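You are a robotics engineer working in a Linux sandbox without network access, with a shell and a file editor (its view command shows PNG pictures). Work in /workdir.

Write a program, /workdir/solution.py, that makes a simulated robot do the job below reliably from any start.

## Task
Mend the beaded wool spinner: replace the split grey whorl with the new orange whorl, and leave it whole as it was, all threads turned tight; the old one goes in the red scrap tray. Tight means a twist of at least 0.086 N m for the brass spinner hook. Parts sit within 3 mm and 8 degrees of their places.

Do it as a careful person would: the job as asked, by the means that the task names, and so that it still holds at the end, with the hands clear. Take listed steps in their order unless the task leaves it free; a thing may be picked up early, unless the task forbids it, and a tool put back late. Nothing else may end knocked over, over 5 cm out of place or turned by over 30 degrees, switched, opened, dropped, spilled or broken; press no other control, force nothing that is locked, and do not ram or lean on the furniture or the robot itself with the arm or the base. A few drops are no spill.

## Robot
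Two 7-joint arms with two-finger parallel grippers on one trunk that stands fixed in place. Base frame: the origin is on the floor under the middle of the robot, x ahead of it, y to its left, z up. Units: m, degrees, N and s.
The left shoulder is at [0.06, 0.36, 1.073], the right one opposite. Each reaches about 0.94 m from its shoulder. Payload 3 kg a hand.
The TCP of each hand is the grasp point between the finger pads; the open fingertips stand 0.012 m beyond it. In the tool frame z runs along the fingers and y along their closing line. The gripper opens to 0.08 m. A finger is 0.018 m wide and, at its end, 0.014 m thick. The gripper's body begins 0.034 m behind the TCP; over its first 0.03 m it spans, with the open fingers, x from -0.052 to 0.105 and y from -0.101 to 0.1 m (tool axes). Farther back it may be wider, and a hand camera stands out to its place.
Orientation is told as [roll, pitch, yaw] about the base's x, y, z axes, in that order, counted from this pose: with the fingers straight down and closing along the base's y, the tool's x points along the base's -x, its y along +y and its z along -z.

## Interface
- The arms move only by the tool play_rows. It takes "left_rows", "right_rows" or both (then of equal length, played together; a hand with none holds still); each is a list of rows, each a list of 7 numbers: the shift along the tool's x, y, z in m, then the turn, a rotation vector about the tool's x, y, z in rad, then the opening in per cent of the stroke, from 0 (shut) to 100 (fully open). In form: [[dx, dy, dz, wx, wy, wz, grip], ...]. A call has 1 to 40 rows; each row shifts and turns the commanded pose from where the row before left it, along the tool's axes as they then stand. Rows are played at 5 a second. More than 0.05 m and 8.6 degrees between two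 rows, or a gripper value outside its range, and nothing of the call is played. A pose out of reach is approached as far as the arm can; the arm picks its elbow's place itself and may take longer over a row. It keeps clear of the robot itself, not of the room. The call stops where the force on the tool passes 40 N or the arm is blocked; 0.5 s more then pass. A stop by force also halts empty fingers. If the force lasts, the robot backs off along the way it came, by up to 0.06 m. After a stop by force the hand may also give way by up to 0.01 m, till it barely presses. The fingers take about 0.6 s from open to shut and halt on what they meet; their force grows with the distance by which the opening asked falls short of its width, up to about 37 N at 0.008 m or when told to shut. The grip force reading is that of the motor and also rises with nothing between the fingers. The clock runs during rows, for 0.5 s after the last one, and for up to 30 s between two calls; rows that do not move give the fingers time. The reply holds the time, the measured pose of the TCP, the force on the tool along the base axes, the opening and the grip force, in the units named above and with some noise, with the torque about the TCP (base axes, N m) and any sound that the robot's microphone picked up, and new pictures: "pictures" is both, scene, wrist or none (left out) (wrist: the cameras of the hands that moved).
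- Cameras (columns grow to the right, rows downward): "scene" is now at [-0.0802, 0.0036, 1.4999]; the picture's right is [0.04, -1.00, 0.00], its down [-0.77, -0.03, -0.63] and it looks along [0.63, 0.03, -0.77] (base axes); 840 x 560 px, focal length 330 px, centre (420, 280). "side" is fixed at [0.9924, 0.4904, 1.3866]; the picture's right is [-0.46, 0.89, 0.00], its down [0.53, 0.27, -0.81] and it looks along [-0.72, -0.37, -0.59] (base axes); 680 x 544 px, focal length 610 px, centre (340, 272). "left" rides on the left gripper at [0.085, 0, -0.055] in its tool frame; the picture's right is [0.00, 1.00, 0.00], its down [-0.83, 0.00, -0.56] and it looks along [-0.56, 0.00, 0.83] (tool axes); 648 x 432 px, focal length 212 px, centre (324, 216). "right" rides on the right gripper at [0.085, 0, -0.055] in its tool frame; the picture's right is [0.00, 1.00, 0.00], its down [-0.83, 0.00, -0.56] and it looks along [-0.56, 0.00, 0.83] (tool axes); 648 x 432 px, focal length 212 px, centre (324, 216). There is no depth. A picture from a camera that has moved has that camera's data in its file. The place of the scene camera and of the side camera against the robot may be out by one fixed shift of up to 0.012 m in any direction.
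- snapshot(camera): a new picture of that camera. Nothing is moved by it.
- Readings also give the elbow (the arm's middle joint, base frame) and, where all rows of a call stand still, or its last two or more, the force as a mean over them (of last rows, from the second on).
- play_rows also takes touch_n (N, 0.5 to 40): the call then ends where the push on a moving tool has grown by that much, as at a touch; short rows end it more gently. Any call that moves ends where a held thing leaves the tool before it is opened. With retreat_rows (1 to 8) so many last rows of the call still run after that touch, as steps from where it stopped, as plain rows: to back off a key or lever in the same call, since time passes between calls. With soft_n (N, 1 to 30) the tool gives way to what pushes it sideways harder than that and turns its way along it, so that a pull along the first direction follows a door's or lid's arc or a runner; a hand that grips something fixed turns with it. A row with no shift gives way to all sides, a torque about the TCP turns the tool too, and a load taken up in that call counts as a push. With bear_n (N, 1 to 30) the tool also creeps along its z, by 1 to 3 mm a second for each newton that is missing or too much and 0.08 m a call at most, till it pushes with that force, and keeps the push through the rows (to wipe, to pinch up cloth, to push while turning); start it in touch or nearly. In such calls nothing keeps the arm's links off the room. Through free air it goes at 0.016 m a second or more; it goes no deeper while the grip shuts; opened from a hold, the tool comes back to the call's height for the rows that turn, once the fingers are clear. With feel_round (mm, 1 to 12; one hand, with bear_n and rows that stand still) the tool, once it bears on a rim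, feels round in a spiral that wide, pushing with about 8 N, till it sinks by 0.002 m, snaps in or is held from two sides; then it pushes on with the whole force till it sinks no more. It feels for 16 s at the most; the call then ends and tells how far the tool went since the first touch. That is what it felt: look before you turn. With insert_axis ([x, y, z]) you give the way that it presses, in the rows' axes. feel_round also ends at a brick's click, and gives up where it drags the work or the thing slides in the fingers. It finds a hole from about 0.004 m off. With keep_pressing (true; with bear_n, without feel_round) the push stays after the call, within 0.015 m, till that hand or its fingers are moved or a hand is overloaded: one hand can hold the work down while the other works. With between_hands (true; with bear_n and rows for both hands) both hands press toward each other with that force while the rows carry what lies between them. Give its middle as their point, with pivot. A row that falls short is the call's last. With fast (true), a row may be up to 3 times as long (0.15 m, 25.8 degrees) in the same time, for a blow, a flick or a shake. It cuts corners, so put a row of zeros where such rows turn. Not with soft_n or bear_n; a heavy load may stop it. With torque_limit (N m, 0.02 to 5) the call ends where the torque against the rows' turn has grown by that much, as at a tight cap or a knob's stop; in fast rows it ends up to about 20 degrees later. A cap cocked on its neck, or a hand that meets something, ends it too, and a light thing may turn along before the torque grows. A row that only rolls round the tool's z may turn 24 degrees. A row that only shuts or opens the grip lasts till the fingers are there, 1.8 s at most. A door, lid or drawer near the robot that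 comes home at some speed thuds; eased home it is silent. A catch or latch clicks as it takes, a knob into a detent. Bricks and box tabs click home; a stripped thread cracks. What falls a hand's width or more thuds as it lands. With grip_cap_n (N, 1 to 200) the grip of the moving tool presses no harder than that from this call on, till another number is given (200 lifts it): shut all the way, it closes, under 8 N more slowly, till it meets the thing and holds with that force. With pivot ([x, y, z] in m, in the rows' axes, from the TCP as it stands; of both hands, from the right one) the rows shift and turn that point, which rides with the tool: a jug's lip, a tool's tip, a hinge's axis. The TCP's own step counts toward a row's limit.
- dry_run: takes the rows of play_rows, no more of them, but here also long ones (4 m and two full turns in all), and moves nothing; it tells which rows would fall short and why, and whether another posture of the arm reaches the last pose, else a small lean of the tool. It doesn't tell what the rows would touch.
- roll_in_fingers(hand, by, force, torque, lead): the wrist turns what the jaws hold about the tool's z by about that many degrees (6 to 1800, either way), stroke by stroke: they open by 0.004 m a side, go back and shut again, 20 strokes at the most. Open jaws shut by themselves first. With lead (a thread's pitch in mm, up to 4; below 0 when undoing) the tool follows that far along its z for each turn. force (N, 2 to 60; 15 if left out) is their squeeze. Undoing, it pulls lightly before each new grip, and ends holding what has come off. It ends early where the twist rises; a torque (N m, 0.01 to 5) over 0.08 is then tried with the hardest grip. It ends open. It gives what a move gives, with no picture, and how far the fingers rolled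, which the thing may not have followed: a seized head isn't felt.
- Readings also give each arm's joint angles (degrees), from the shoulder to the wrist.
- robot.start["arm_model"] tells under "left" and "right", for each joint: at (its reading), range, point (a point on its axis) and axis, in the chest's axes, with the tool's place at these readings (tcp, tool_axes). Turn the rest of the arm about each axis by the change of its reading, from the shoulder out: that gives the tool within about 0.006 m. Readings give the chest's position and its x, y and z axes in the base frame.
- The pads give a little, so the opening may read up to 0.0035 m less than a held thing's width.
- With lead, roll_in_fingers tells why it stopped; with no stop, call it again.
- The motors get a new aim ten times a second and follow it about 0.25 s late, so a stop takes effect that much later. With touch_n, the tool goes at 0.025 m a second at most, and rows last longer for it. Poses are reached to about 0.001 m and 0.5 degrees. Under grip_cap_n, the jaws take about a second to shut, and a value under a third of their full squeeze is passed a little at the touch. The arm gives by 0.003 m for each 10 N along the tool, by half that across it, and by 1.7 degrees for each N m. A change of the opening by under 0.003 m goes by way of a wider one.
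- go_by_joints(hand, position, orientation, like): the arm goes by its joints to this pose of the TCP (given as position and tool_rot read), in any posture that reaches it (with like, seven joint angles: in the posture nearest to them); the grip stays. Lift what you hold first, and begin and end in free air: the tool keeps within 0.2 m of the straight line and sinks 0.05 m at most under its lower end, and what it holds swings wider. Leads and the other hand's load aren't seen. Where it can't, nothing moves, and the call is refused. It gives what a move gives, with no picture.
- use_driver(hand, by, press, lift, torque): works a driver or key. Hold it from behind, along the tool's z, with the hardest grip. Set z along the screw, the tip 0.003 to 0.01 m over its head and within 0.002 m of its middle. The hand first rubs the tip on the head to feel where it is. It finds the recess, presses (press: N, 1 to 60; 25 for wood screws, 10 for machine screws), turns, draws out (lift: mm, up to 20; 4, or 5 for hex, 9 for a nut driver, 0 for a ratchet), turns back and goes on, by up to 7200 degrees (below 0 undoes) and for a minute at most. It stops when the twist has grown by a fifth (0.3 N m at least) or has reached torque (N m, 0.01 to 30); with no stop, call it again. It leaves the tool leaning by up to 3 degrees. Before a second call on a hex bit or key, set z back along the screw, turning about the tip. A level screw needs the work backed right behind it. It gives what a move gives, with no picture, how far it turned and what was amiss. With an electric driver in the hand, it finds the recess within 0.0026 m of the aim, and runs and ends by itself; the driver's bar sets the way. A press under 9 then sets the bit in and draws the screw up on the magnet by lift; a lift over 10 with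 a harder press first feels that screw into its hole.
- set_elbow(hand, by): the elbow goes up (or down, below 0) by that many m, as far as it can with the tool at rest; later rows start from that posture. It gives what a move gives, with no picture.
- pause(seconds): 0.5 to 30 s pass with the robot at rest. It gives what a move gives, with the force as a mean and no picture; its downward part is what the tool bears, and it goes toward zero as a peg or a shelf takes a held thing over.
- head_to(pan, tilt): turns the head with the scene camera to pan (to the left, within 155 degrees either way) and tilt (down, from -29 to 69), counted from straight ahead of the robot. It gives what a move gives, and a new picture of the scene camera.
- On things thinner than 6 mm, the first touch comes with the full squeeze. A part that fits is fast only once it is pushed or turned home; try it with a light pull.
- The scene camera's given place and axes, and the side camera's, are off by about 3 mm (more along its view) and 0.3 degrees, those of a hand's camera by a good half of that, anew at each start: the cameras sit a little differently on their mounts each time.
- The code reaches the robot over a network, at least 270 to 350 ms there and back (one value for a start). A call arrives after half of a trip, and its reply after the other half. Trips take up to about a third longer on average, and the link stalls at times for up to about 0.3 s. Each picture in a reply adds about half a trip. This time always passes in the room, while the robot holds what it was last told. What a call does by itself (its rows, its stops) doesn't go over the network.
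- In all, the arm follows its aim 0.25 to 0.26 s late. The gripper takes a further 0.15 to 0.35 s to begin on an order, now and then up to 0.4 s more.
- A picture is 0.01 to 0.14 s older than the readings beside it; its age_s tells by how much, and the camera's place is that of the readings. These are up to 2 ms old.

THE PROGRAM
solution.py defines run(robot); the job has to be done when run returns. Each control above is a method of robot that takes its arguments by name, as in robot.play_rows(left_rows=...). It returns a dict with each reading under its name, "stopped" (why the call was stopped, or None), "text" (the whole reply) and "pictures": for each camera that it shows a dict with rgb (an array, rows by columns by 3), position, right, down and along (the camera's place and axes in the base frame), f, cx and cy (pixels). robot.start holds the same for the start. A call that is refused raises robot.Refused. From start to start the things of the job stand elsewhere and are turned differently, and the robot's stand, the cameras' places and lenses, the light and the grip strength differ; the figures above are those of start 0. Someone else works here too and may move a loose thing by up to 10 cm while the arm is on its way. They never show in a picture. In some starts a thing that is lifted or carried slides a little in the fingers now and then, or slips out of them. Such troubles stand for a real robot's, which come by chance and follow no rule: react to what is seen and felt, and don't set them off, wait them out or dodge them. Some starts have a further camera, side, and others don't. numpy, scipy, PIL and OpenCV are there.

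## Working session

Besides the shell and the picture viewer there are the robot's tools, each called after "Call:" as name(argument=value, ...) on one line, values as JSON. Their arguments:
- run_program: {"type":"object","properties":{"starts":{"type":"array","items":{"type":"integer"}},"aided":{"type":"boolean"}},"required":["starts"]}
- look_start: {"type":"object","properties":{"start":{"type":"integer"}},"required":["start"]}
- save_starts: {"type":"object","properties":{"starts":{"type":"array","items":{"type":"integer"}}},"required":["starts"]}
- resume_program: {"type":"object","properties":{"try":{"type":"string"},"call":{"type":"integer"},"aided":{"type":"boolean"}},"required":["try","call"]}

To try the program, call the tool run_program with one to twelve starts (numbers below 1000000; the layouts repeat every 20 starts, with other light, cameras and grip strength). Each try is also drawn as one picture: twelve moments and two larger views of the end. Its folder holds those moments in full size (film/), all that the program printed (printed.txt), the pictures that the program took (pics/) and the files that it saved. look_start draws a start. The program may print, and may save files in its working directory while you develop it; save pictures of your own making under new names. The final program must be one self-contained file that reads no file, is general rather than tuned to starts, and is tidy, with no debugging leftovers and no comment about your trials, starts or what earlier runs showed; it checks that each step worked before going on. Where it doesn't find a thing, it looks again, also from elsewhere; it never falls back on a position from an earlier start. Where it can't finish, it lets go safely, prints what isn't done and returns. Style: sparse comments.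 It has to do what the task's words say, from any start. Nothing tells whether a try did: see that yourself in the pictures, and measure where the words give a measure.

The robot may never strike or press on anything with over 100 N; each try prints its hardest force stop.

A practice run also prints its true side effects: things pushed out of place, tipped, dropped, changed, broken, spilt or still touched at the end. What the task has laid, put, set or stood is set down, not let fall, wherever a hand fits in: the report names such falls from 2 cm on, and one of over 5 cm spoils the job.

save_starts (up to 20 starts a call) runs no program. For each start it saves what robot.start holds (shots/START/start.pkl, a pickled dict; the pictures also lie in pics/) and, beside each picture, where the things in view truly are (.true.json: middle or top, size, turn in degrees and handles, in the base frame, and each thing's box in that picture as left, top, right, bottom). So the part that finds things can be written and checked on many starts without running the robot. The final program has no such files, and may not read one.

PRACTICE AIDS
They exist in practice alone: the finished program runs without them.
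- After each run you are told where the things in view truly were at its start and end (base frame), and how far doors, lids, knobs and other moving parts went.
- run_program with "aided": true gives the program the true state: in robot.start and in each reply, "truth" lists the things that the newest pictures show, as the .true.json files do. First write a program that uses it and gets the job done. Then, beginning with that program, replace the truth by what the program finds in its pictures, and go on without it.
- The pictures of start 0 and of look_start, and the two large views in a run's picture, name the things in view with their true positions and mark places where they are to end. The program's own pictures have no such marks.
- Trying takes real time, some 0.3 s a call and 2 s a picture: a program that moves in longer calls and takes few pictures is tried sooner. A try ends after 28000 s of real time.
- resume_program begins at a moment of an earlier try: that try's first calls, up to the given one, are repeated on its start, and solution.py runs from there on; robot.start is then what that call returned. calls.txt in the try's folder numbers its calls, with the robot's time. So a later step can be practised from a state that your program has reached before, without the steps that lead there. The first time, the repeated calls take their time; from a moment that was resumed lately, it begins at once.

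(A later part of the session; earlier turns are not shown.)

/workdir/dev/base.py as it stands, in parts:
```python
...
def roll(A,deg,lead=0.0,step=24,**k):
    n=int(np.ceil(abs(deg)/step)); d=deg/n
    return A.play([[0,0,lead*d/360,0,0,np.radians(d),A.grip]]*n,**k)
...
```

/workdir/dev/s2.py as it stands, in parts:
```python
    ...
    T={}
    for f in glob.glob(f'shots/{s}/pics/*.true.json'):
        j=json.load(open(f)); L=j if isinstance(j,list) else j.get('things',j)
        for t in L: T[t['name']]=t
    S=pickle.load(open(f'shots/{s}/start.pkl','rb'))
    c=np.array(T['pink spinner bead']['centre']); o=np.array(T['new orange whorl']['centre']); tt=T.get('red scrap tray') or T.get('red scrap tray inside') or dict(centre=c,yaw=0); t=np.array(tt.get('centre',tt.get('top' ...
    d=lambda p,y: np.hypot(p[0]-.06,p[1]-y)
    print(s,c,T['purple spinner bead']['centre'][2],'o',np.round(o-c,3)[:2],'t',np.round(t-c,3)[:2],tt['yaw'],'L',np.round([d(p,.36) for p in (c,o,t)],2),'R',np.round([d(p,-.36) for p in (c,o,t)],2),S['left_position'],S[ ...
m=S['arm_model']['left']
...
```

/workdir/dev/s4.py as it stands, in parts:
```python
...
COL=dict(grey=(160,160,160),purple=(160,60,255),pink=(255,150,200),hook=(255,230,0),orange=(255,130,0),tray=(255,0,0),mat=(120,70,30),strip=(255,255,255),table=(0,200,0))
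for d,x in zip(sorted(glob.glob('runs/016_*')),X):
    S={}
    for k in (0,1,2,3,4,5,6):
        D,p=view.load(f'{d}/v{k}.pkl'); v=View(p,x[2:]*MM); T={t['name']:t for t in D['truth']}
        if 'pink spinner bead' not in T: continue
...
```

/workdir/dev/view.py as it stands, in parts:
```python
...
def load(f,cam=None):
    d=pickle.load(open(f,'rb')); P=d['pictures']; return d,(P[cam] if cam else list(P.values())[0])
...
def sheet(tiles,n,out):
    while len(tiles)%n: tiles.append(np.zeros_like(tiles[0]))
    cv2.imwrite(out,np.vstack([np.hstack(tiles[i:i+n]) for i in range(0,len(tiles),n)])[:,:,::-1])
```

```bash
cd /workdir; cat > dev/p1.py <<'E'
"""Mend the beaded wool spinner: one hand steadies the shaft, the other swaps the whorl."""
from collections import namedtuple
from itertools import combinations

import cv2
import numpy as np
from scipy.optimize import least_squares
from scipy.spatial.transform import Rotation

MM = 0.001
UP = np.array([0.0, 0.0, 1.0])
DOWN = np.diag([-1.0, 1.0, -1.0])

Pose = namedtuple('Pose', 'centre axis')


def lathe(profile):
    """Points of a turned body about its middle, from (radius, height) pairs in mm."""
    angles = np.linspace(0, 2 * np.pi, 48, endpoint=False)
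    return MM * np.array([[r * np.cos(a), r * np.sin(a), z] for r, z in profile for a in angles])


BEAD = lathe([(np.sqrt(9.55 ** 2 - z ** 2), z) for z in np.linspace(-7, 7, 11)])
WHORL = lathe([(12, -7), (26.9, -4.6), (26.9, 4.6), (12, 7)])
SHAPE = dict(grey=WHORL, orange=WHORL, purple=BEAD, pink=BEAD,
             hook=lathe([(8.2, -7), (8.8, -6.4), (8.8, 3.6), (3.4, 7.5)]),
             pin=lathe([(2.9, -7), (2.9, -1.2), (2.2, 0)]))
RADIUS = {name: points[:, 0].max() for name, points in SHAPE.items()}
HALF = 7 * MM
TITLE = dict(grey='split grey whorl', orange='new orange whorl', purple='purple bead', pink='pink bead',
             hook='brass hook', tray='red scrap tray')

# Heights over the collar that the whorl rests on.
SEAT = dict(grey=7 * MM, orange=7 * MM, purple=21 * MM, pink=35 * MM, hook=49 * MM, pin=49 * MM)
MAT = -0.115
HOVER = 0.098

TRAY_SIDE, TRAY_HEIGHT = 0.09, 0.022
PITCH = 1 * MM
TIGHT = 0.135

# Direction (degrees) and distance from white in the plane of log(R/G), log(B/G).
COLOUR = dict(purple=(42, 80, 0.35, 2), pink=(9, 38, 0.3, 0.8), tray=(-12, 7, 0.38, 2), orange=(-54, -30, 0.46, 1.5),
              hook=(-88, -57, 0.48, 3), pin=(-88, -55, 0.48, 3), grey=(-75, -25, 0.07, 0.19), mat=(-47, -20, 0.19, 0.33))


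class Mishap(Exception):
    """A step went wrong but can be tried again."""


class Unfinished(Exception):
    """The job cannot be carried on."""


def unit(vector):
    return vector / np.linalg.norm(vector)


def heading(degrees):
    return np.array([np.cos(np.radians(degrees)), np.sin(np.radians(degrees)), 0.0])


def bearing(vector):
    return np.degrees(np.arctan2(vector[1], vector[0]))


def wrap(degrees):
    return (degrees + 180) % 360 - 180


def span(vector):
    return np.hypot(vector[..., 0], vector[..., 1])


def hand_axes(yaw, pitch=0.0):
    """Tool axes; the camera stands opposite the yaw's heading, and a positive pitch raises it."""
    return Rotation.from_euler('ZY', [yaw, pitch], degrees=True).as_matrix() @ DOWN


def across(axis):
    """Rows: two directions square to the axis, then the axis."""
    side = unit(np.cross(axis, [0.31, 0.95, 0.05]))
    return np.array([side, np.cross(axis, side), axis])


def disc(radius):
    return cv2.getStructuringElement(cv2.MORPH_ELLIPSE, (2 * radius + 1, 2 * radius + 1))


class View:
    """A picture with its camera."""

    def __init__(self, picture, fix=np.zeros(6), wrist=True):
        self.rgb = np.asarray(picture['rgb'], np.float32)
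        self.f = picture['f']
        self.middle = np.array([picture['cx'], picture['cy']]) - 0.5
        self.given = np.array(picture['position']), np.array([picture[k] for k in ('right', 'down', 'along')])
        self.correct(fix)
        chroma = np.log((self.rgb[..., [0, 2]] + 4) / (self.rgb[..., [1]] + 4))
        # The gripper's own white body fills the bottom of a wrist picture.
        chroma -= np.median(chroma[-25:] if wrist else chroma[::8, ::8], axis=(0, 1))
        self.hue = np.degrees(np.arctan2(chroma[..., 1], chroma[..., 0]))
        self.strength = span(chroma)
        self.lit = self.rgb.max(2) > 22

    def correct(self, fix):
        position, axes = self.given
        self.position = position + fix[:3] @ axes
        self.axes = Rotation.from_rotvec(fix[3:]).as_matrix() @ axes

    def project(self, points):
        local = (points - self.position) @ self.axes.T
        return self.middle + self.f * local[..., :2] / np.maximum(local[..., 2:], 0.01)

    def ray(self, pixels):
        flat = (pixels - self.middle) / self.f
        return np.concatenate([flat, np.ones_like(flat[..., :1])], -1) @ self.axes

    def on_level(self, pixels, z):
        ray = self.ray(pixels)
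        return self.position + ray * (z - self.position[2]) / np.minimum(ray[..., 2:], -0.01)

    def mask(self, name):
        low, high, weak, strong = COLOUR[name]
        return ((self.hue > low) & (self.hue < high) & (self.strength > weak) & (self.strength < strong)
                & self.lit).astype(np.uint8)

    def blobs(self, name, least=6):
        """Centres and areas of the patches of a colour, the largest first."""
        _, _, stats, centres = cv2.connectedComponentsWithStats(self.mask(name))
        found = [(c, a) for c, a in zip(centres[1:], stats[1:, cv2.CC_STAT_AREA]) if a >= least]
        return sorted(found, key=lambda blob: -blob[1])

    def hull(self, points):
        return cv2.convexHull(self.project(points).astype(np.float32))

    def match(self, model, pose, reach):
        """The shift in pixels that lays the model best on its colours, and how well each part then agrees."""
        hulls = [self.hull(pose.centre + points @ across(pose.axis)) for _, points in model]
        x, y, width, height = cv2.boundingRect(np.vstack(hulls))
        corner, size = np.array([x - 4, y - 4]), np.array([width + 8, height + 8])
        if size.max() > 400 or np.any(np.abs(corner + size / 2 - self.middle) > self.middle + reach):
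            return np.zeros(2), np.zeros(len(model))
        window = np.float32([[1, 0, reach - corner[0]], [0, 1, reach - corner[1]]])
        covered = np.zeros(size[::-1], np.uint8)
        scores = []
        for (name, _), hull in zip(model, hulls):
            inside = cv2.fillConvexPoly(np.zeros_like(covered), np.int32((hull - corner) * 16), 1, shift=4)
            inside &= 1 - covered
            covered |= inside
            around = cv2.dilate(inside, disc(3)) - inside
            template = np.float32(inside / max(inside.sum(), 1) - around / max(around.sum(), 1))
            seen = cv2.warpAffine(np.float32(self.mask(name)), window, tuple(int(n) for n in size + 2 * reach))
            scores.append(cv2.matchTemplate(seen, template, cv2.TM_CCORR))
        x, y = cv2.minMaxLoc(sum(scores))[3]
        return np.array([x - reach, y - reach]), np.array([score[y, x] for score in scores])

    def edges(self, model, pose, shift, reach):
        """Points on the model's outline, the edges found near them, and the outline's normals."""
        frame = across(pose.axis)
        steps = np.arange(-reach - 1, reach + 1.01, 0.25)
        found, above = [], []
        for name, points in model:
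            pixels = self.project(pose.centre + points @ frame)
            order = cv2.convexHull(pixels.astype(np.float32), returnPoints=False)[:, 0]
            order = np.append(order, order[0])
            run = np.append(0, np.cumsum(span(np.diff(pixels[order], axis=0))))
            at = np.linspace(0, run[-1], 64, endpoint=False)
            rim = np.stack([np.interp(at, run, points[order, i]) for i in range(3)], 1)
            outline = self.project(pose.centre + rim @ frame)
            tangent = np.roll(outline, -1, 0) - np.roll(outline, 1, 0)
            normal = tangent[:, ::-1] * [1, -1] / span(tangent)[:, None]
            normal *= np.sign(np.sum((outline - outline.mean(0)) * normal))
            probe = np.float32((outline + shift)[:, None] + steps[:, None] * normal[:, None])
            line = cv2.remap(self.rgb, probe[..., 0], probe[..., 1], cv2.INTER_LINEAR, borderMode=cv2.BORDER_REPLICATE)
            change, offsets = np.linalg.norm(line[:, 6:] - line[:, :-6], axis=2), steps[3:-3]
            best = offsets[np.argmax(change * np.exp(-0.5 * (offsets / reach) ** 2), 1)]
            change = change * (np.abs(offsets - best[:, None]) <= 1)
            weight = np.clip(change - 0.6 * change.max(1, keepdims=True), 0, None) + 1e-9
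            offset = weight @ offsets / weight.sum(1)
            good = (change.max(1) > 10) & (np.abs(offset) < reach - 0.3)
            if name == 'pin':
                good &= rim[:, 2] > points[:, 2].min() + 0.1 * MM
            for hull in above:
                good &= np.array([cv2.pointPolygonTest(hull, tuple(p), True) < -2.5 for p in outline.tolist()])
            above.append(self.hull(pose.centre + points @ frame))
            found.append((rim[good], (outline + shift + offset[:, None] * normal)[good], normal[good]))
        return [np.vstack(column) for column in zip(*found)]


def fit(views, shifts, model, pose, spread, calibrate=False):
    """Lay the model's outline on the edges in the views; spread is how far x, y, z and the tilt may be out.

    Returns the pose, the share of the outline that lies on edges, and the correction of the camera."""
    frame = across(pose.axis)
    prior = np.array([*spread, spread[3]] + calibrate * (3 * [2.5 * MM] + 3 * [0.003]))

    def posed(x):
        if calibrate:
            for view in views:
                view.correct(x[5:] * prior[5:])
        change = x[:5] * prior[:5]
        return Pose(pose.centre + change[:3], unit(pose.axis + change[3:] @ frame[:2]))

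    def misses(x):
        now = posed(x)
        return np.concatenate([np.sum((view.project(now.centre + rim @ across(now.axis)) - edge) * normal, 1)
                               for view, (rim, edge, normal) in zip(views, marks)])

    def residuals(x):
        miss = misses(x)
        return np.append(np.sign(miss) * soft * np.sqrt(np.log1p((miss / soft) ** 2)), x)

    x = np.zeros(len(prior))
    for reach, soft in ((3.5, 3.0), (2.5, 0.6), (2.0, 0.4)):
        marks = [view.edges(model, posed(x), shift, reach) for view, shift in zip(views, shifts)]
        shifts = [np.zeros(2)] * len(views)
        x = least_squares(residuals, x, max_nfev=20).x
    share = np.sum(np.abs(misses(x)) < 0.8) / (64 * len(views) * len(model))
    return posed(x), share, x[5:] * prior[5:]


def measure(views, name, pose, spread, reach=30):
    """The pose of a part that should be near the given one, or None where it is not seen there."""
    model = [(name, SHAPE[name])]
    shifts, scores = zip(*(view.match(model, pose, reach) for view in views))
    if np.min(scores) < 0.3:
        return None
    return fit(views, shifts, model, pose, spread)[0]


def stack_model(names):
    return [(name, SHAPE[name] + SEAT[name] * UP) for name in reversed(names)]


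def crossing(views, pixels):
    """The point nearest to the rays through these pixels."""
    rays = [unit(view.ray(pixel)) for view, pixel in zip(views, pixels)]
    squares = [np.eye(3) - np.outer(ray, ray) for ray in rays]
    return np.linalg.lstsq(sum(squares), sum(s @ view.position for s, view in zip(squares, views)), rcond=None)[0]


def find_beads(views):
    """The purple bead that has the pink one just over it, or None."""
    purple = [[centre for centre, _ in view.blobs('purple', 3)[:8]] for view in views]
    best, best_score = None, 2.0
    for i, j in combinations(range(len(views)), 2):
        for a in purple[i]:
            for b in purple[j]:
                point = crossing((views[i], views[j]), (a, b))
                rays = [unit(point - views[k].position) for k in (i, j)]
                if not (0.2 < point[0] < 1.0 and abs(point[1]) < 0.7 and 0.5 < point[2] < 1.2) or rays[0] @ rays[1] > 0.98:
                    continue
                seen = []
                for view, centres in zip(views, purple):
                    slack = view.f * 0.016 / np.linalg.norm(point - view.position) + 2
                    near = [c for c in centres if span(c - view.project(point)) < slack]
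                    if near:
                        over = near[0] + view.project(point + 2 * HALF * UP) - view.project(point)
                        pink = cv2.getRectSubPix(np.float32(view.mask('pink')), (7, 7), tuple(over.tolist())).mean()
                        seen.append((view, near[0], 1 + min(pink, 0.4)))
                score = sum(weight for _, _, weight in seen)
                if score > best_score:
                    best, best_score = crossing(*list(zip(*seen))[:2]), score
    return best
E
cat > dev/t3.py <<'E'
import sys,glob,time; sys.path.insert(0,'dev')
from p1 import *; import view, pickle, json
np.set_printoptions(suppress=True,precision=2,linewidth=200)
for s in range(20):
    S=pickle.load(open(f'shots/{s}/start.pkl','rb'))
    T={}
    for f in glob.glob(f'shots/{s}/pics/*.true.json'):
        j=json.load(open(f)); L=j if isinstance(j,list) else j.get('things',j)
        for t in L: T[t['name']]=t
    c=np.array(T['purple spinner bead']['centre'])
    V={k:View(p,wrist=k in('left','right')) for k,p in S['pictures'].items()}
    out=[]
    for ks in (list(V),['scene','left','right']):
        b=find_beads([V[k] for k in ks]); out.append(None if b is None else ((b-c)*1e3).round())
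    print(s,*out,{k:[int(a) for p,a in v.blobs('purple',3) if span(p-v.project(c))<12] for k,v in V.items()},[len(v.blobs('purple',3)) for v in V.values()])
for d in sorted(glob.glob('runs/016_*')):
    D=[view.load(f'{d}/v{k}.pkl') for k in range(9)]
    c=np.array([t for t in D[3][0]['truth'] if 'pink' in t['name']][0]['centre'])-[0,0,0.035]
    V=[View(D[k][1]) for k in (1,2,3,4,5,7,8)]; t=time.time()
    pose=Pose(c+[.003,-.002,.004],UP); M=stack_model(['grey','purple','pink','hook'])
    sh,sc=zip(*(v.match(M,pose,30) for v in V))
    p,share,fix=fit(V,sh,M,pose,(.01,.01,.01,.01),True)
    print(d[-7:],(p.centre-c)*1e3,np.degrees(p.axis[:2]),share.round(2),fix*1e3,np.min(sc,0),np.mean(sc,0),round(time.time()-t,1))
    for n in ('grey','purple','pink','hook'):
        q=measure(V[1:3],n,Pose(c+SEAT[n]*UP+.002,UP),(.01,.01,.005,.01)); print('    ',n,None if q is None else (q.centre-p.centre-SEAT[n]*p.axis)*1e3,end='')
    print()
E
python dev/t3.py
```

```text
0 [-2. -1. -3.] [-1. -1. -4.] {'scene': [24], 'right': [54], 'left': [120], 'side': [122]} [1, 1, 1, 1]
1 [-1. -4. -5.] [-1. -2. -4.] {'scene': [32], 'right': [50], 'left': [102], 'side': [61]} [1, 1, 1, 1]
2 [-2. -0. -5.] [-2. -1. -5.] {'scene': [32], 'right': [54], 'left': [48], 'side': [53]} [1, 1, 1, 1]
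3 [ 1.  4. -4.] [ 1.  4. -5.] {'scene': [29], 'right': [123], 'left': [91], 'side': [101]} [1, 1, 1, 1]
4 [ 0. -0. -5.] [-3.  0. -1.] {'scene': [27], 'right': [139], 'left': [57], 'side': [113]} [1, 1, 1, 1]
5 [-0.  2. -6.] [ 1.  1. -6.] {'scene': [22], 'right': [121], 'left': [151], 'side': [90]} [1, 1, 1, 1]
6 [-1. -3. -6.] [ 0. -3. -8.] {'scene': [22], 'right': [42], 'left': [98], 'side': [104]} [1, 1, 1, 1]
7 [-3.  0. -3.] [-1. -0. -4.] {'scene': [27], 'right': [42], 'left': [52], 'side': [71]} [1, 1, 1, 1]
8 [-2. -2. -3.] [-2. -1. -5.] {'scene': [14], 'right': [101], 'left': [136], 'side': [161]} [1, 1, 1, 1]
9 [ 1.  0. -7.] [-0. -0. -5.] {'scene': [37], 'right': [52], 'left': [103], 'side': [101]} [1, 1, 1, 1]
10 [-0. -1. -3.] [ 1. -1. -3.] {'scene': [22], 'right': [83], 'left': [105], 'side': [65]} [1, 1, 1, 1]
11 [-2.  4. -6.] [-0.  3. -6.] {'scene': [30], 'right': [177], 'left': [61], 'side': [67]} [1, 1, 1, 1]
12 [-2. -5. -7.] [ 0. -4. -8.] {'scene': [34], 'right': [29], 'left': [44], 'side': [80]} [1, 1, 1, 1]
13 [-0.  3. -3.] [-0.  1. -4.] {'scene': [25], 'right': [79], 'left': [143], 'side': [82]} [1, 1, 1, 1]
14 [-2.  1. -4.] [-1.  0. -5.] {'scene': [18], 'right': [132], 'left': [75], 'side': [161]} [1, 1, 1, 1]
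15 [-2.  3. -2.] [-0.  3. -3.] {'scene': [25], 'right': [76], 'left': [152], 'side': [56]} [1, 1, 1, 1]
16 [-3. -4. -4.] [-1. -5. -4.] {'scene': [15], 'right': [44], 'left': [100], 'side': [71]} [1, 1, 1, 1]
17 [ 1. -0. -7.] [ 1. -1. -8.] {'scene': [36], 'right': [98], 'left': [90], 'side': [66]} [1, 1, 1, 1]
18 [-2. -2. -0.] [-2. -2.  0.] {'scene': [38], 'right': [71], 'left': [43], 'side': [102]} [1, 1, 1, 1]
19 [-3. -2. -4.] [-1.  1. -5.] {'scene': [27], 'right': [67], 'left': [36], 'side': [54]} [1, 1, 1, 1]
_start0 [0.21 0.19 0.24] [0.16 0.05] 0.62 [-0.41  0.94  2.87 -2.32  1.08 -0.02] [0.8  0.77 0.82 0.63] [0.84 0.8  0.86 0.68] 0.2
     grey [ 0.24  0.1  -0.26]     purple [ 0.08 -0.07 -0.07]     pink [ 0.09  0.01 -0.36]     hook [ 0.1   0.   -0.22]
start12 [ 0.37  0.33 -0.3 ] [0.01 0.13] 0.59 [ 0.04  1.04  3.61 -1.89  1.07 -1.25] [0.76 0.65 0.44 0.64] [0.83 0.77 0.8  0.75] 0.2
     grey [-0.19  0.23  0.44]     purple [-0.12  0.12  0.33]     pink [-0.08  0.01 -0.11]     hook [-0.1   0.    0.18]
start15 [-0.4  -0.15  0.21] [0.09 0.01] 0.63 [-1.32  1.02  0.64  2.12  0.64 -0.11] [0.77 0.73 0.79 0.71] [0.8  0.76 0.82 0.78] 0.2
     grey [ 0.19  0.14 -0.09]     purple [-0.12  0.18  0.37]     pink [ 0.1  -0.   -0.18]     hook [ 0.06 -0.01 -0.04]
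start18 [-0.19  0.33  0.33] [ 0.17 -0.01] 0.58 [ 0.92 -0.64 -1.06 -0.14 -2.08 -1.43] [0.69 0.54 0.   0.28] [0.75 0.71 0.68 0.58] 0.2
     grey None     purple [ 0.08 -0.09  0.26]     pink [-0.07 -0.   -0.13]     hook [-0.06  0.    0.03]
start19 [ 0.28  0.32 -0.6 ] [-0.15 -0.18] 0.63 [ 1.19 -0.91 -3.8  -1.18  0.74  0.39] [0.65 0.66 0.68 0.4 ] [0.71 0.7  0.77 0.63] 0.2
     grey [-0.09  0.04  0.28]     purple [-0.26 -0.11  0.21]     pink [-0.51  0.3  -2.61]     hook [0.08 0.12 0.21]
_start4 [-0.87 -0.17 -0.08] [0.18 0.22] 0.62 [ 1.13  0.22  0.8  -0.03  1.84  1.45] [0.77 0.72 0.78 0.61] [0.8  0.76 0.83 0.76] 0.2
     grey [ 0.15  0.01 -0.08]     purple [-0.05  0.26  0.13]     pink [-0.09  0.14 -2.27]     hook [ 0.03  0.01 -0.08]
_start7 [ 0.89  0.27 -0.08] [-0.12  0.09] 0.57 [ 0.04 -1.08 -2.82  1.63 -1.63 -1.98] [0.7  0.59 0.27 0.52] [0.73 0.7  0.73 0.7 ] 0.2
     grey [ 0.25 -0.14 -0.18]     purple [-0.19 -0.07  0.21]     pink [-0.04  0.1  -0.2 ]     hook [ 0.08  0.1  -0.13]
_start8 [ 1.11  0.11 -0.07] [ 0.07 -0.  ] 0.63 [ 1.19 -0.13  3.03  0.46  3.14  0.3 ] [0.78 0.76 0.82 0.4 ] [0.83 0.8  0.86 0.6 ] 0.2
     grey [-0.25  0.24  0.38]     purple [ 0.07  0.1  -0.27]     pink [-0.16  0.29 -0.88]     hook [-0.05  0.02  0.07]
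```

```bash
cd /workdir; cat > dev/t4.py <<'E'
import sys,glob,time; sys.path.insert(0,'dev')
from p1 import *; import view, pickle, json
np.set_printoptions(suppress=True,precision=2,linewidth=200)
COL=dict(grey=(160,160,160),purple=(160,60,255),pink=(255,150,200),hook=(255,230,0),orange=(255,130,0),tray=(255,0,0),mat=(120,70,30))
def lab(v):
    im=np.zeros(v.rgb.shape,np.uint8)
    for n,c in COL.items(): im[v.mask(n)>0]=c
    return im
if __name__=='__main__':
  T=[]
  for d in sorted(glob.glob('runs/016_*')):
    D=[view.load(f'{d}/v{k}.pkl') for k in range(9)]
    c=np.array([t for t in D[3][0]['truth'] if 'pink' in t['name']][0]['centre'])-[0,0,0.035]
    M=stack_model(['grey','purple','pink','hook']); s=''
    for k in range(9):
        v=View(D[k][1]); sh,sc=v.match(M,Pose(c,UP),30)
        ch=np.log((v.rgb[..., [0, 2]] + 4) / (v.rgb[..., [1]] + 4))
        s+=f' {np.median(ch[-25:],axis=(0,1))}'
        if sc.min()<0.42 and k not in (0,6) and len(T)<8: print(d,k,sc); T+=[v.rgb.astype(np.uint8),lab(v)]
    print(d[-7:],s)
  view.sheet(T,2,'pics/v.png')
E
python dev/t4.py
```

```text
_start0  [ 0.02 -0.14] [ 0.04 -0.21] [ 0.04 -0.21] [ 0.03 -0.17] [ 0.06 -0.23] [ 0.04 -0.21] [ 0.04 -0.2 ] [ 0.03 -0.21] [ 0.03 -0.21]
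runs/016_start12 8 [0.8  0.67 0.34 0.8 ]
start12  [ 0.04 -0.14] [ 0.05 -0.18] [ 0.05 -0.18] [ 0.04 -0.17] [ 0.06 -0.22] [ 0.05 -0.21] [ 0.05 -0.21] [ 0.06 -0.21] [ 0.06 -0.19]
start15  [-0.01 -0.1 ] [ 0.   -0.15] [ 0.   -0.16] [-0.01 -0.13] [ 0.02 -0.19] [ 0.   -0.17] [ 0.01 -0.16] [ 0.   -0.17] [ 0.01 -0.17]
runs/016_start18 2 [0.84 0.74 0.83 0.29]
runs/016_start18 3 [0.84 0.77 0.85 0.32]
runs/016_start18 8 [0.73 0.49 0.   0.88]
start18  [-0.04 -0.09] [-0.01 -0.11] [-0.02 -0.11] [-0.02 -0.12] [ 0.   -0.17] [ 0.01 -0.2 ] [ 0.01 -0.2 ] [ 0.03 -0.21] [ 0.02 -0.17]
start19  [ 0.02 -0.1 ] [ 0.03 -0.16] [ 0.03 -0.16] [ 0.02 -0.13] [ 0.03 -0.12] [ 0.02 -0.14] [ 0.03 -0.12] [ 0.02 -0.18] [ 0.03 -0.17]
_start4  [ 0.03 -0.08] [ 0.03 -0.1 ] [ 0.03 -0.1 ] [ 0.04 -0.11] [ 0.06 -0.15] [ 0.04 -0.13] [ 0.04 -0.12] [ 0.03 -0.13] [ 0.04 -0.12]
_start7  [ 0.03 -0.11] [ 0.05 -0.16] [ 0.05 -0.15] [ 0.03 -0.13] [ 0.04 -0.15] [ 0.04 -0.16] [ 0.04 -0.15] [ 0.05 -0.17] [ 0.05 -0.14]
_start8  [ 0.08 -0.19] [ 0.08 -0.19] [ 0.08 -0.19] [ 0.08 -0.2 ] [ 0.08 -0.19] [ 0.09 -0.23] [ 0.09 -0.22] [ 0.08 -0.23] [ 0.09 -0.22]
```

View /workdir/pics/v.png

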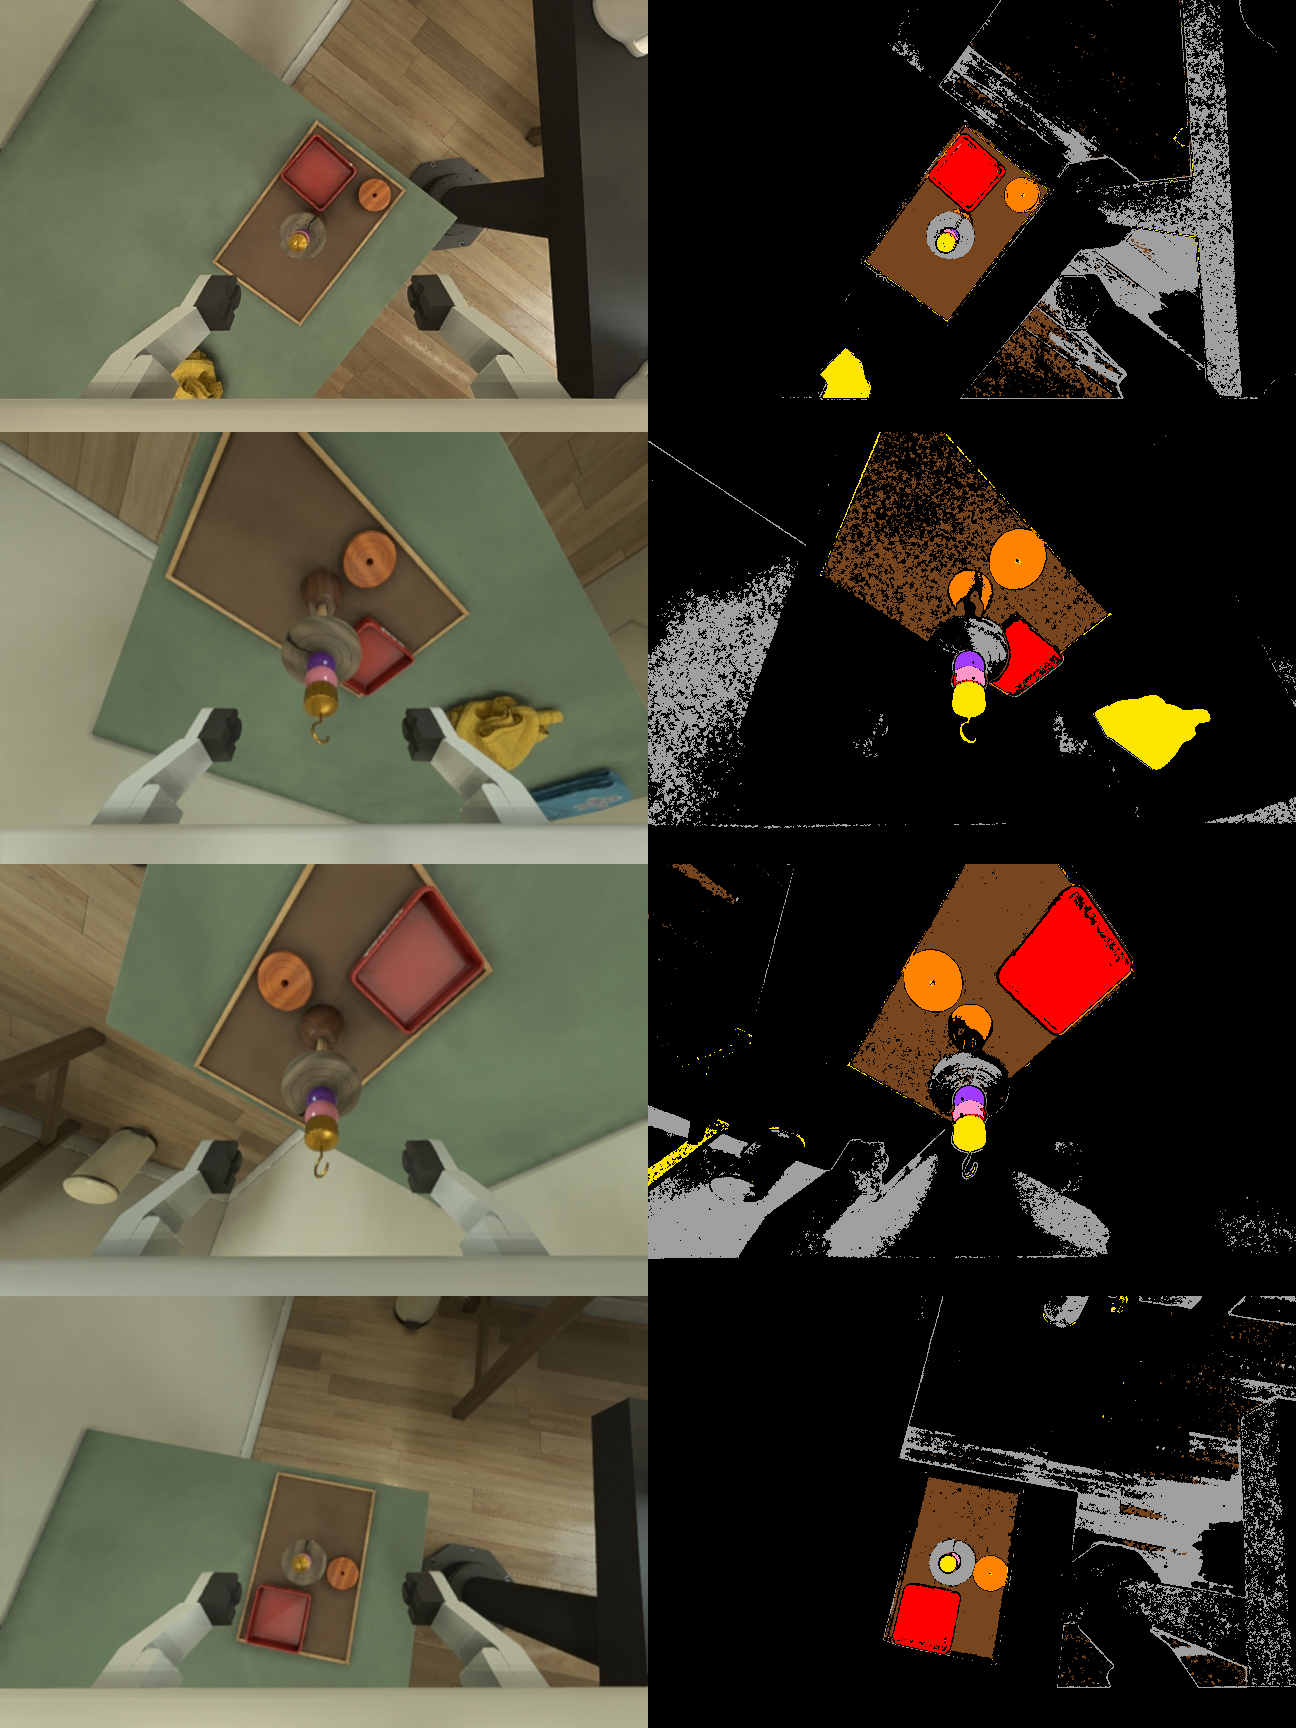

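```bash
cd /workdir; cat > dev/t5.py <<'E'
import sys,glob,time; sys.path.insert(0,'dev')
from p1 import *; import view, pickle, json
np.set_printoptions(suppress=True,precision=2,linewidth=220)
def col(v,P):
    p=np.float32(v.project(P))[None]; c=cv2.remap(v.rgb,p[...,0],p[...,1],cv2.INTER_LINEAR)[0]; c=c[c.max(1)>0]
    if len(c)==0: return np.zeros(3)
    return np.median(np.c_[np.log((c[:,[0,2]]+4)/(c[:,[1]]+4)),c.max(1)/255],0)
for d in sorted(glob.glob('runs/016_*')):
    D=[view.load(f'{d}/v{k}.pkl') for k in range(9)]
    T={t['name']:t for t in D[0][0]['truth']}
    c=np.array(T['pink spinner bead']['centre'])-[0,0,0.035]
    V=[View(p) for _,p in D[:7]]
    print(d[-7:],'mat ',*[col(v,lathe([(50,0),(60,0),(70,0)])+c+MAT*UP) for v in V])
    print('        grey',*[col(v,lathe([(18,13),(22,12.5)])+c) for v in V])
    print('        oran',*[col(v,lathe([(12,6),(20,6)])+T['new orange whorl']['centre']) for v in V])
    print('        cone',*[col(v,lathe([(15,15)])+c+MAT*UP) for v in V[1:6]])
E
python dev/t5.py
```

```text
_start0 mat  [ 0.23 -0.33  0.35] [ 0.24 -0.34  0.31] [ 0.24 -0.35  0.29] [ 0.24 -0.34  0.28] [ 0.24 -0.34  0.32] [ 0.23 -0.34  0.32] [ 0.23 -0.34  0.33]
        grey [ 0.14 -0.28  0.39] [ 0.14 -0.28  0.33] [ 0.14 -0.29  0.28] [ 0.15 -0.31  0.28] [ 0.14 -0.29  0.31] [ 0.13 -0.27  0.36] [ 0.13 -0.27  0.36]
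        oran [ 0.53 -0.59  0.6 ] [ 0.53 -0.61  0.55] [ 0.54 -0.63  0.5 ] [ 0.56 -0.67  0.47] [ 0.54 -0.65  0.51] [ 0.13 -0.27  0.31] [ 0.48 -0.56  0.55]
        cone [ 0.37 -0.45  0.24] [ 0.37 -0.51  0.23] [ 0.38 -0.48  0.23] [ 0.38 -0.49  0.23] [ 0.37 -0.49  0.23]
start12 mat  [ 0.25 -0.33  0.44] [ 0.25 -0.33  0.43] [ 0.25 -0.33  0.38] [ 0.24 -0.33  0.44] [ 0.24 -0.33  0.44] [ 0.25 -0.33  0.4 ] [ 0.25 -0.33  0.42]
        grey [ 0.15 -0.28  0.46] [ 0.15 -0.28  0.44] [ 0.16 -0.28  0.37] [ 0.16 -0.3   0.4 ] [ 0.15 -0.28  0.42] [ 0.15 -0.28  0.39] [ 0.14 -0.28  0.43]
        oran [ 0.55 -0.65  0.68] [ 0.55 -0.64  0.66] [ 0.56 -0.66  0.59] [ 0.56 -0.67  0.68] [ 0.38 -0.28  0.56] [ 0.53 -0.6   0.58] [ 0.55 -0.63  0.67]
        cone [ 0.38 -0.43  0.33] [ 0.37 -0.46  0.29] [ 0.37 -0.44  0.34] [ 0.38 -0.45  0.32] [ 0.39 -0.49  0.28]
start15 mat  [ 0.2  -0.3   0.31] [ 0.2  -0.3   0.34] [ 0.2  -0.31  0.32] [ 0.2  -0.3   0.33] [ 0.2  -0.3   0.31] [ 0.2 -0.3  0.3] [ 0.2  -0.3   0.35]
        grey [ 0.11 -0.26  0.32] [ 0.11 -0.26  0.34] [ 0.11 -0.26  0.31] [ 0.11 -0.27  0.33] [ 0.1  -0.26  0.3 ] [ 0.1  -0.25  0.32] [ 0.09 -0.25  0.36]
        oran [ 0.52 -0.63  0.51] [ 0.5  -0.59  0.54] [ 0.5  -0.59  0.51] [ 0.51 -0.62  0.53] [ 0.49 -0.56  0.48] [ 0.49 -0.54  0.47] [ 0.5  -0.58  0.58]
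        cone [ 0.3  -0.37  0.28] [ 0.3  -0.42  0.27] [ 0.31 -0.41  0.28] [ 0.33 -0.44  0.23] [ 0.34 -0.44  0.22]
start18 mat  [ 0.2  -0.31  0.4 ] [ 0.2  -0.32  0.41] [ 0.2  -0.33  0.37] [ 0.2  -0.32  0.37] [ 0.2  -0.32  0.35] [ 0.2  -0.33  0.33] [ 0.2  -0.33  0.36]
        grey [ 0.1  -0.27  0.45] [ 0.1  -0.27  0.45] [ 0.1  -0.27  0.39] [ 0.11 -0.28  0.38] [ 0.11 -0.27  0.38] [ 0.11 -0.29  0.34] [ 0.1  -0.28  0.4 ]
        oran [ 0.49 -0.6   0.68] [ 0.49 -0.6   0.68] [ 0.5 -0.6  0.6] [ 0.51 -0.63  0.63] [ 0.47 -0.56  0.56] [ 0.11 -0.3   0.34] [ 0.49 -0.6   0.59]
        cone [ 0.31 -0.38  0.34] [ 0.33 -0.43  0.3 ] [ 0.31 -0.44  0.29] [ 0.34 -0.47  0.24] [ 0.34 -0.49  0.23]
start19 mat  [ 0.22 -0.26  0.51] [ 0.21 -0.27  0.52] [ 0.22 -0.28  0.45] [ 0.22 -0.27  0.45] [ 0.22 -0.26  0.49] [ 0.21 -0.27  0.49] [ 0.22 -0.27  0.48]
        grey [ 0.11 -0.21  0.6 ] [ 0.12 -0.22  0.57] [ 0.13 -0.23  0.48] [ 0.13 -0.25  0.42] [ 0.13 -0.24  0.5 ] [ 0.12 -0.23  0.51] [ 0.12 -0.23  0.55]
        oran [ 0.51 -0.63  0.81] [ 0.5  -0.58  0.84] [ 0.52 -0.61  0.77] [ 0.53 -0.66  0.81] [ 0.55 -0.68  0.73] [ 0.53 -0.64  0.75] [ 0.51 -0.6   0.73]
        cone [ 0.33 -0.39  0.33] [ 0.34 -0.42  0.29] [ 0.35 -0.4   0.33] [ 0.37 -0.43  0.36] [ 0.37 -0.42  0.34]
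_start4 mat  [ 0.24 -0.26  0.39] [ 0.24 -0.27  0.4 ] [ 0.24 -0.27  0.37] [ 0.24 -0.27  0.36] [ 0.24 -0.26  0.36] [ 0.24 -0.26  0.39] [ 0.24 -0.27  0.39]
        grey [ 0.15 -0.22  0.43] [ 0.15 -0.23  0.41] [ 0.15 -0.23  0.37] [ 0.16 -0.25  0.34] [ 0.15 -0.22  0.37] [ 0.15 -0.21  0.42] [ 0.14 -0.22  0.43]
        oran [ 0.54 -0.56  0.65] [ 0.53 -0.53  0.66] [ 0.53 -0.54  0.62] [ 0.54 -0.59  0.64] [ 0.56 -0.6   0.59] [ 0.54 -0.55  0.65] [ 0.53 -0.56  0.66]
        cone [ 0.36 -0.34  0.31] [ 0.35 -0.38  0.3 ] [ 0.36 -0.37  0.29] [ 0.37 -0.41  0.26] [ 0.38 -0.38  0.29]
_start7 mat  [ 0.23 -0.28  0.39] [ 0.23 -0.28  0.37] [ 0.23 -0.29  0.36] [ 0.23 -0.29  0.35] [ 0.23 -0.28  0.36] [ 0.23 -0.29  0.31] [ 0.23 -0.28  0.38]
        grey [ 0.13 -0.23  0.43] [ 0.13 -0.23  0.38] [ 0.14 -0.24  0.37] [ 0.15 -0.26  0.35] [ 0.14 -0.24  0.37] [ 0.14 -0.24  0.35] [ 0.13 -0.24  0.44]
        oran [ 0.52 -0.54  0.65] [ 0.54 -0.56  0.58] [ 0.54 -0.57  0.57] [ 0.56 -0.63  0.56] [ 0.54 -0.58  0.55] [ 0.14 -0.26  0.35] [ 0.54 -0.57  0.61]
        cone [ 0.37 -0.43  0.26] [ 0.38 -0.44  0.25] [ 0.37 -0.42  0.27] [ 0.38 -0.42  0.27] [ 0.4  -0.46  0.22]
_start8 mat  [ 0.28 -0.31  0.38] [ 0.27 -0.32  0.38] [ 0.27 -0.32  0.4 ] [ 0.28 -0.33  0.33] [ 0.27 -0.31  0.42] [ 0.27 -0.31  0.42] [ 0.28 -0.32  0.38]
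        grey [ 0.17 -0.26  0.43] [ 0.18 -0.26  0.39] [ 0.17 -0.26  0.42] [ 0.19 -0.31  0.3 ] [ 0.18 -0.27  0.41] [ 0.17 -0.26  0.42] [ 0.17 -0.26  0.44]
        oran [ 0.54 -0.54  0.6 ] [ 0.56 -0.57  0.61] [ 0.56 -0.58  0.65] [ 0.59 -0.65  0.51] [ 0.57 -0.62  0.62] [ 0.17 -0.27  0.43] [ 0.56 -0.61  0.57]
        cone [ 0.41 -0.49  0.25] [ 0.42 -0.47  0.28] [ 0.43 -0.49  0.24] [ 0.43 -0.47  0.31] [ 0.42 -0.48  0.3 ]
```

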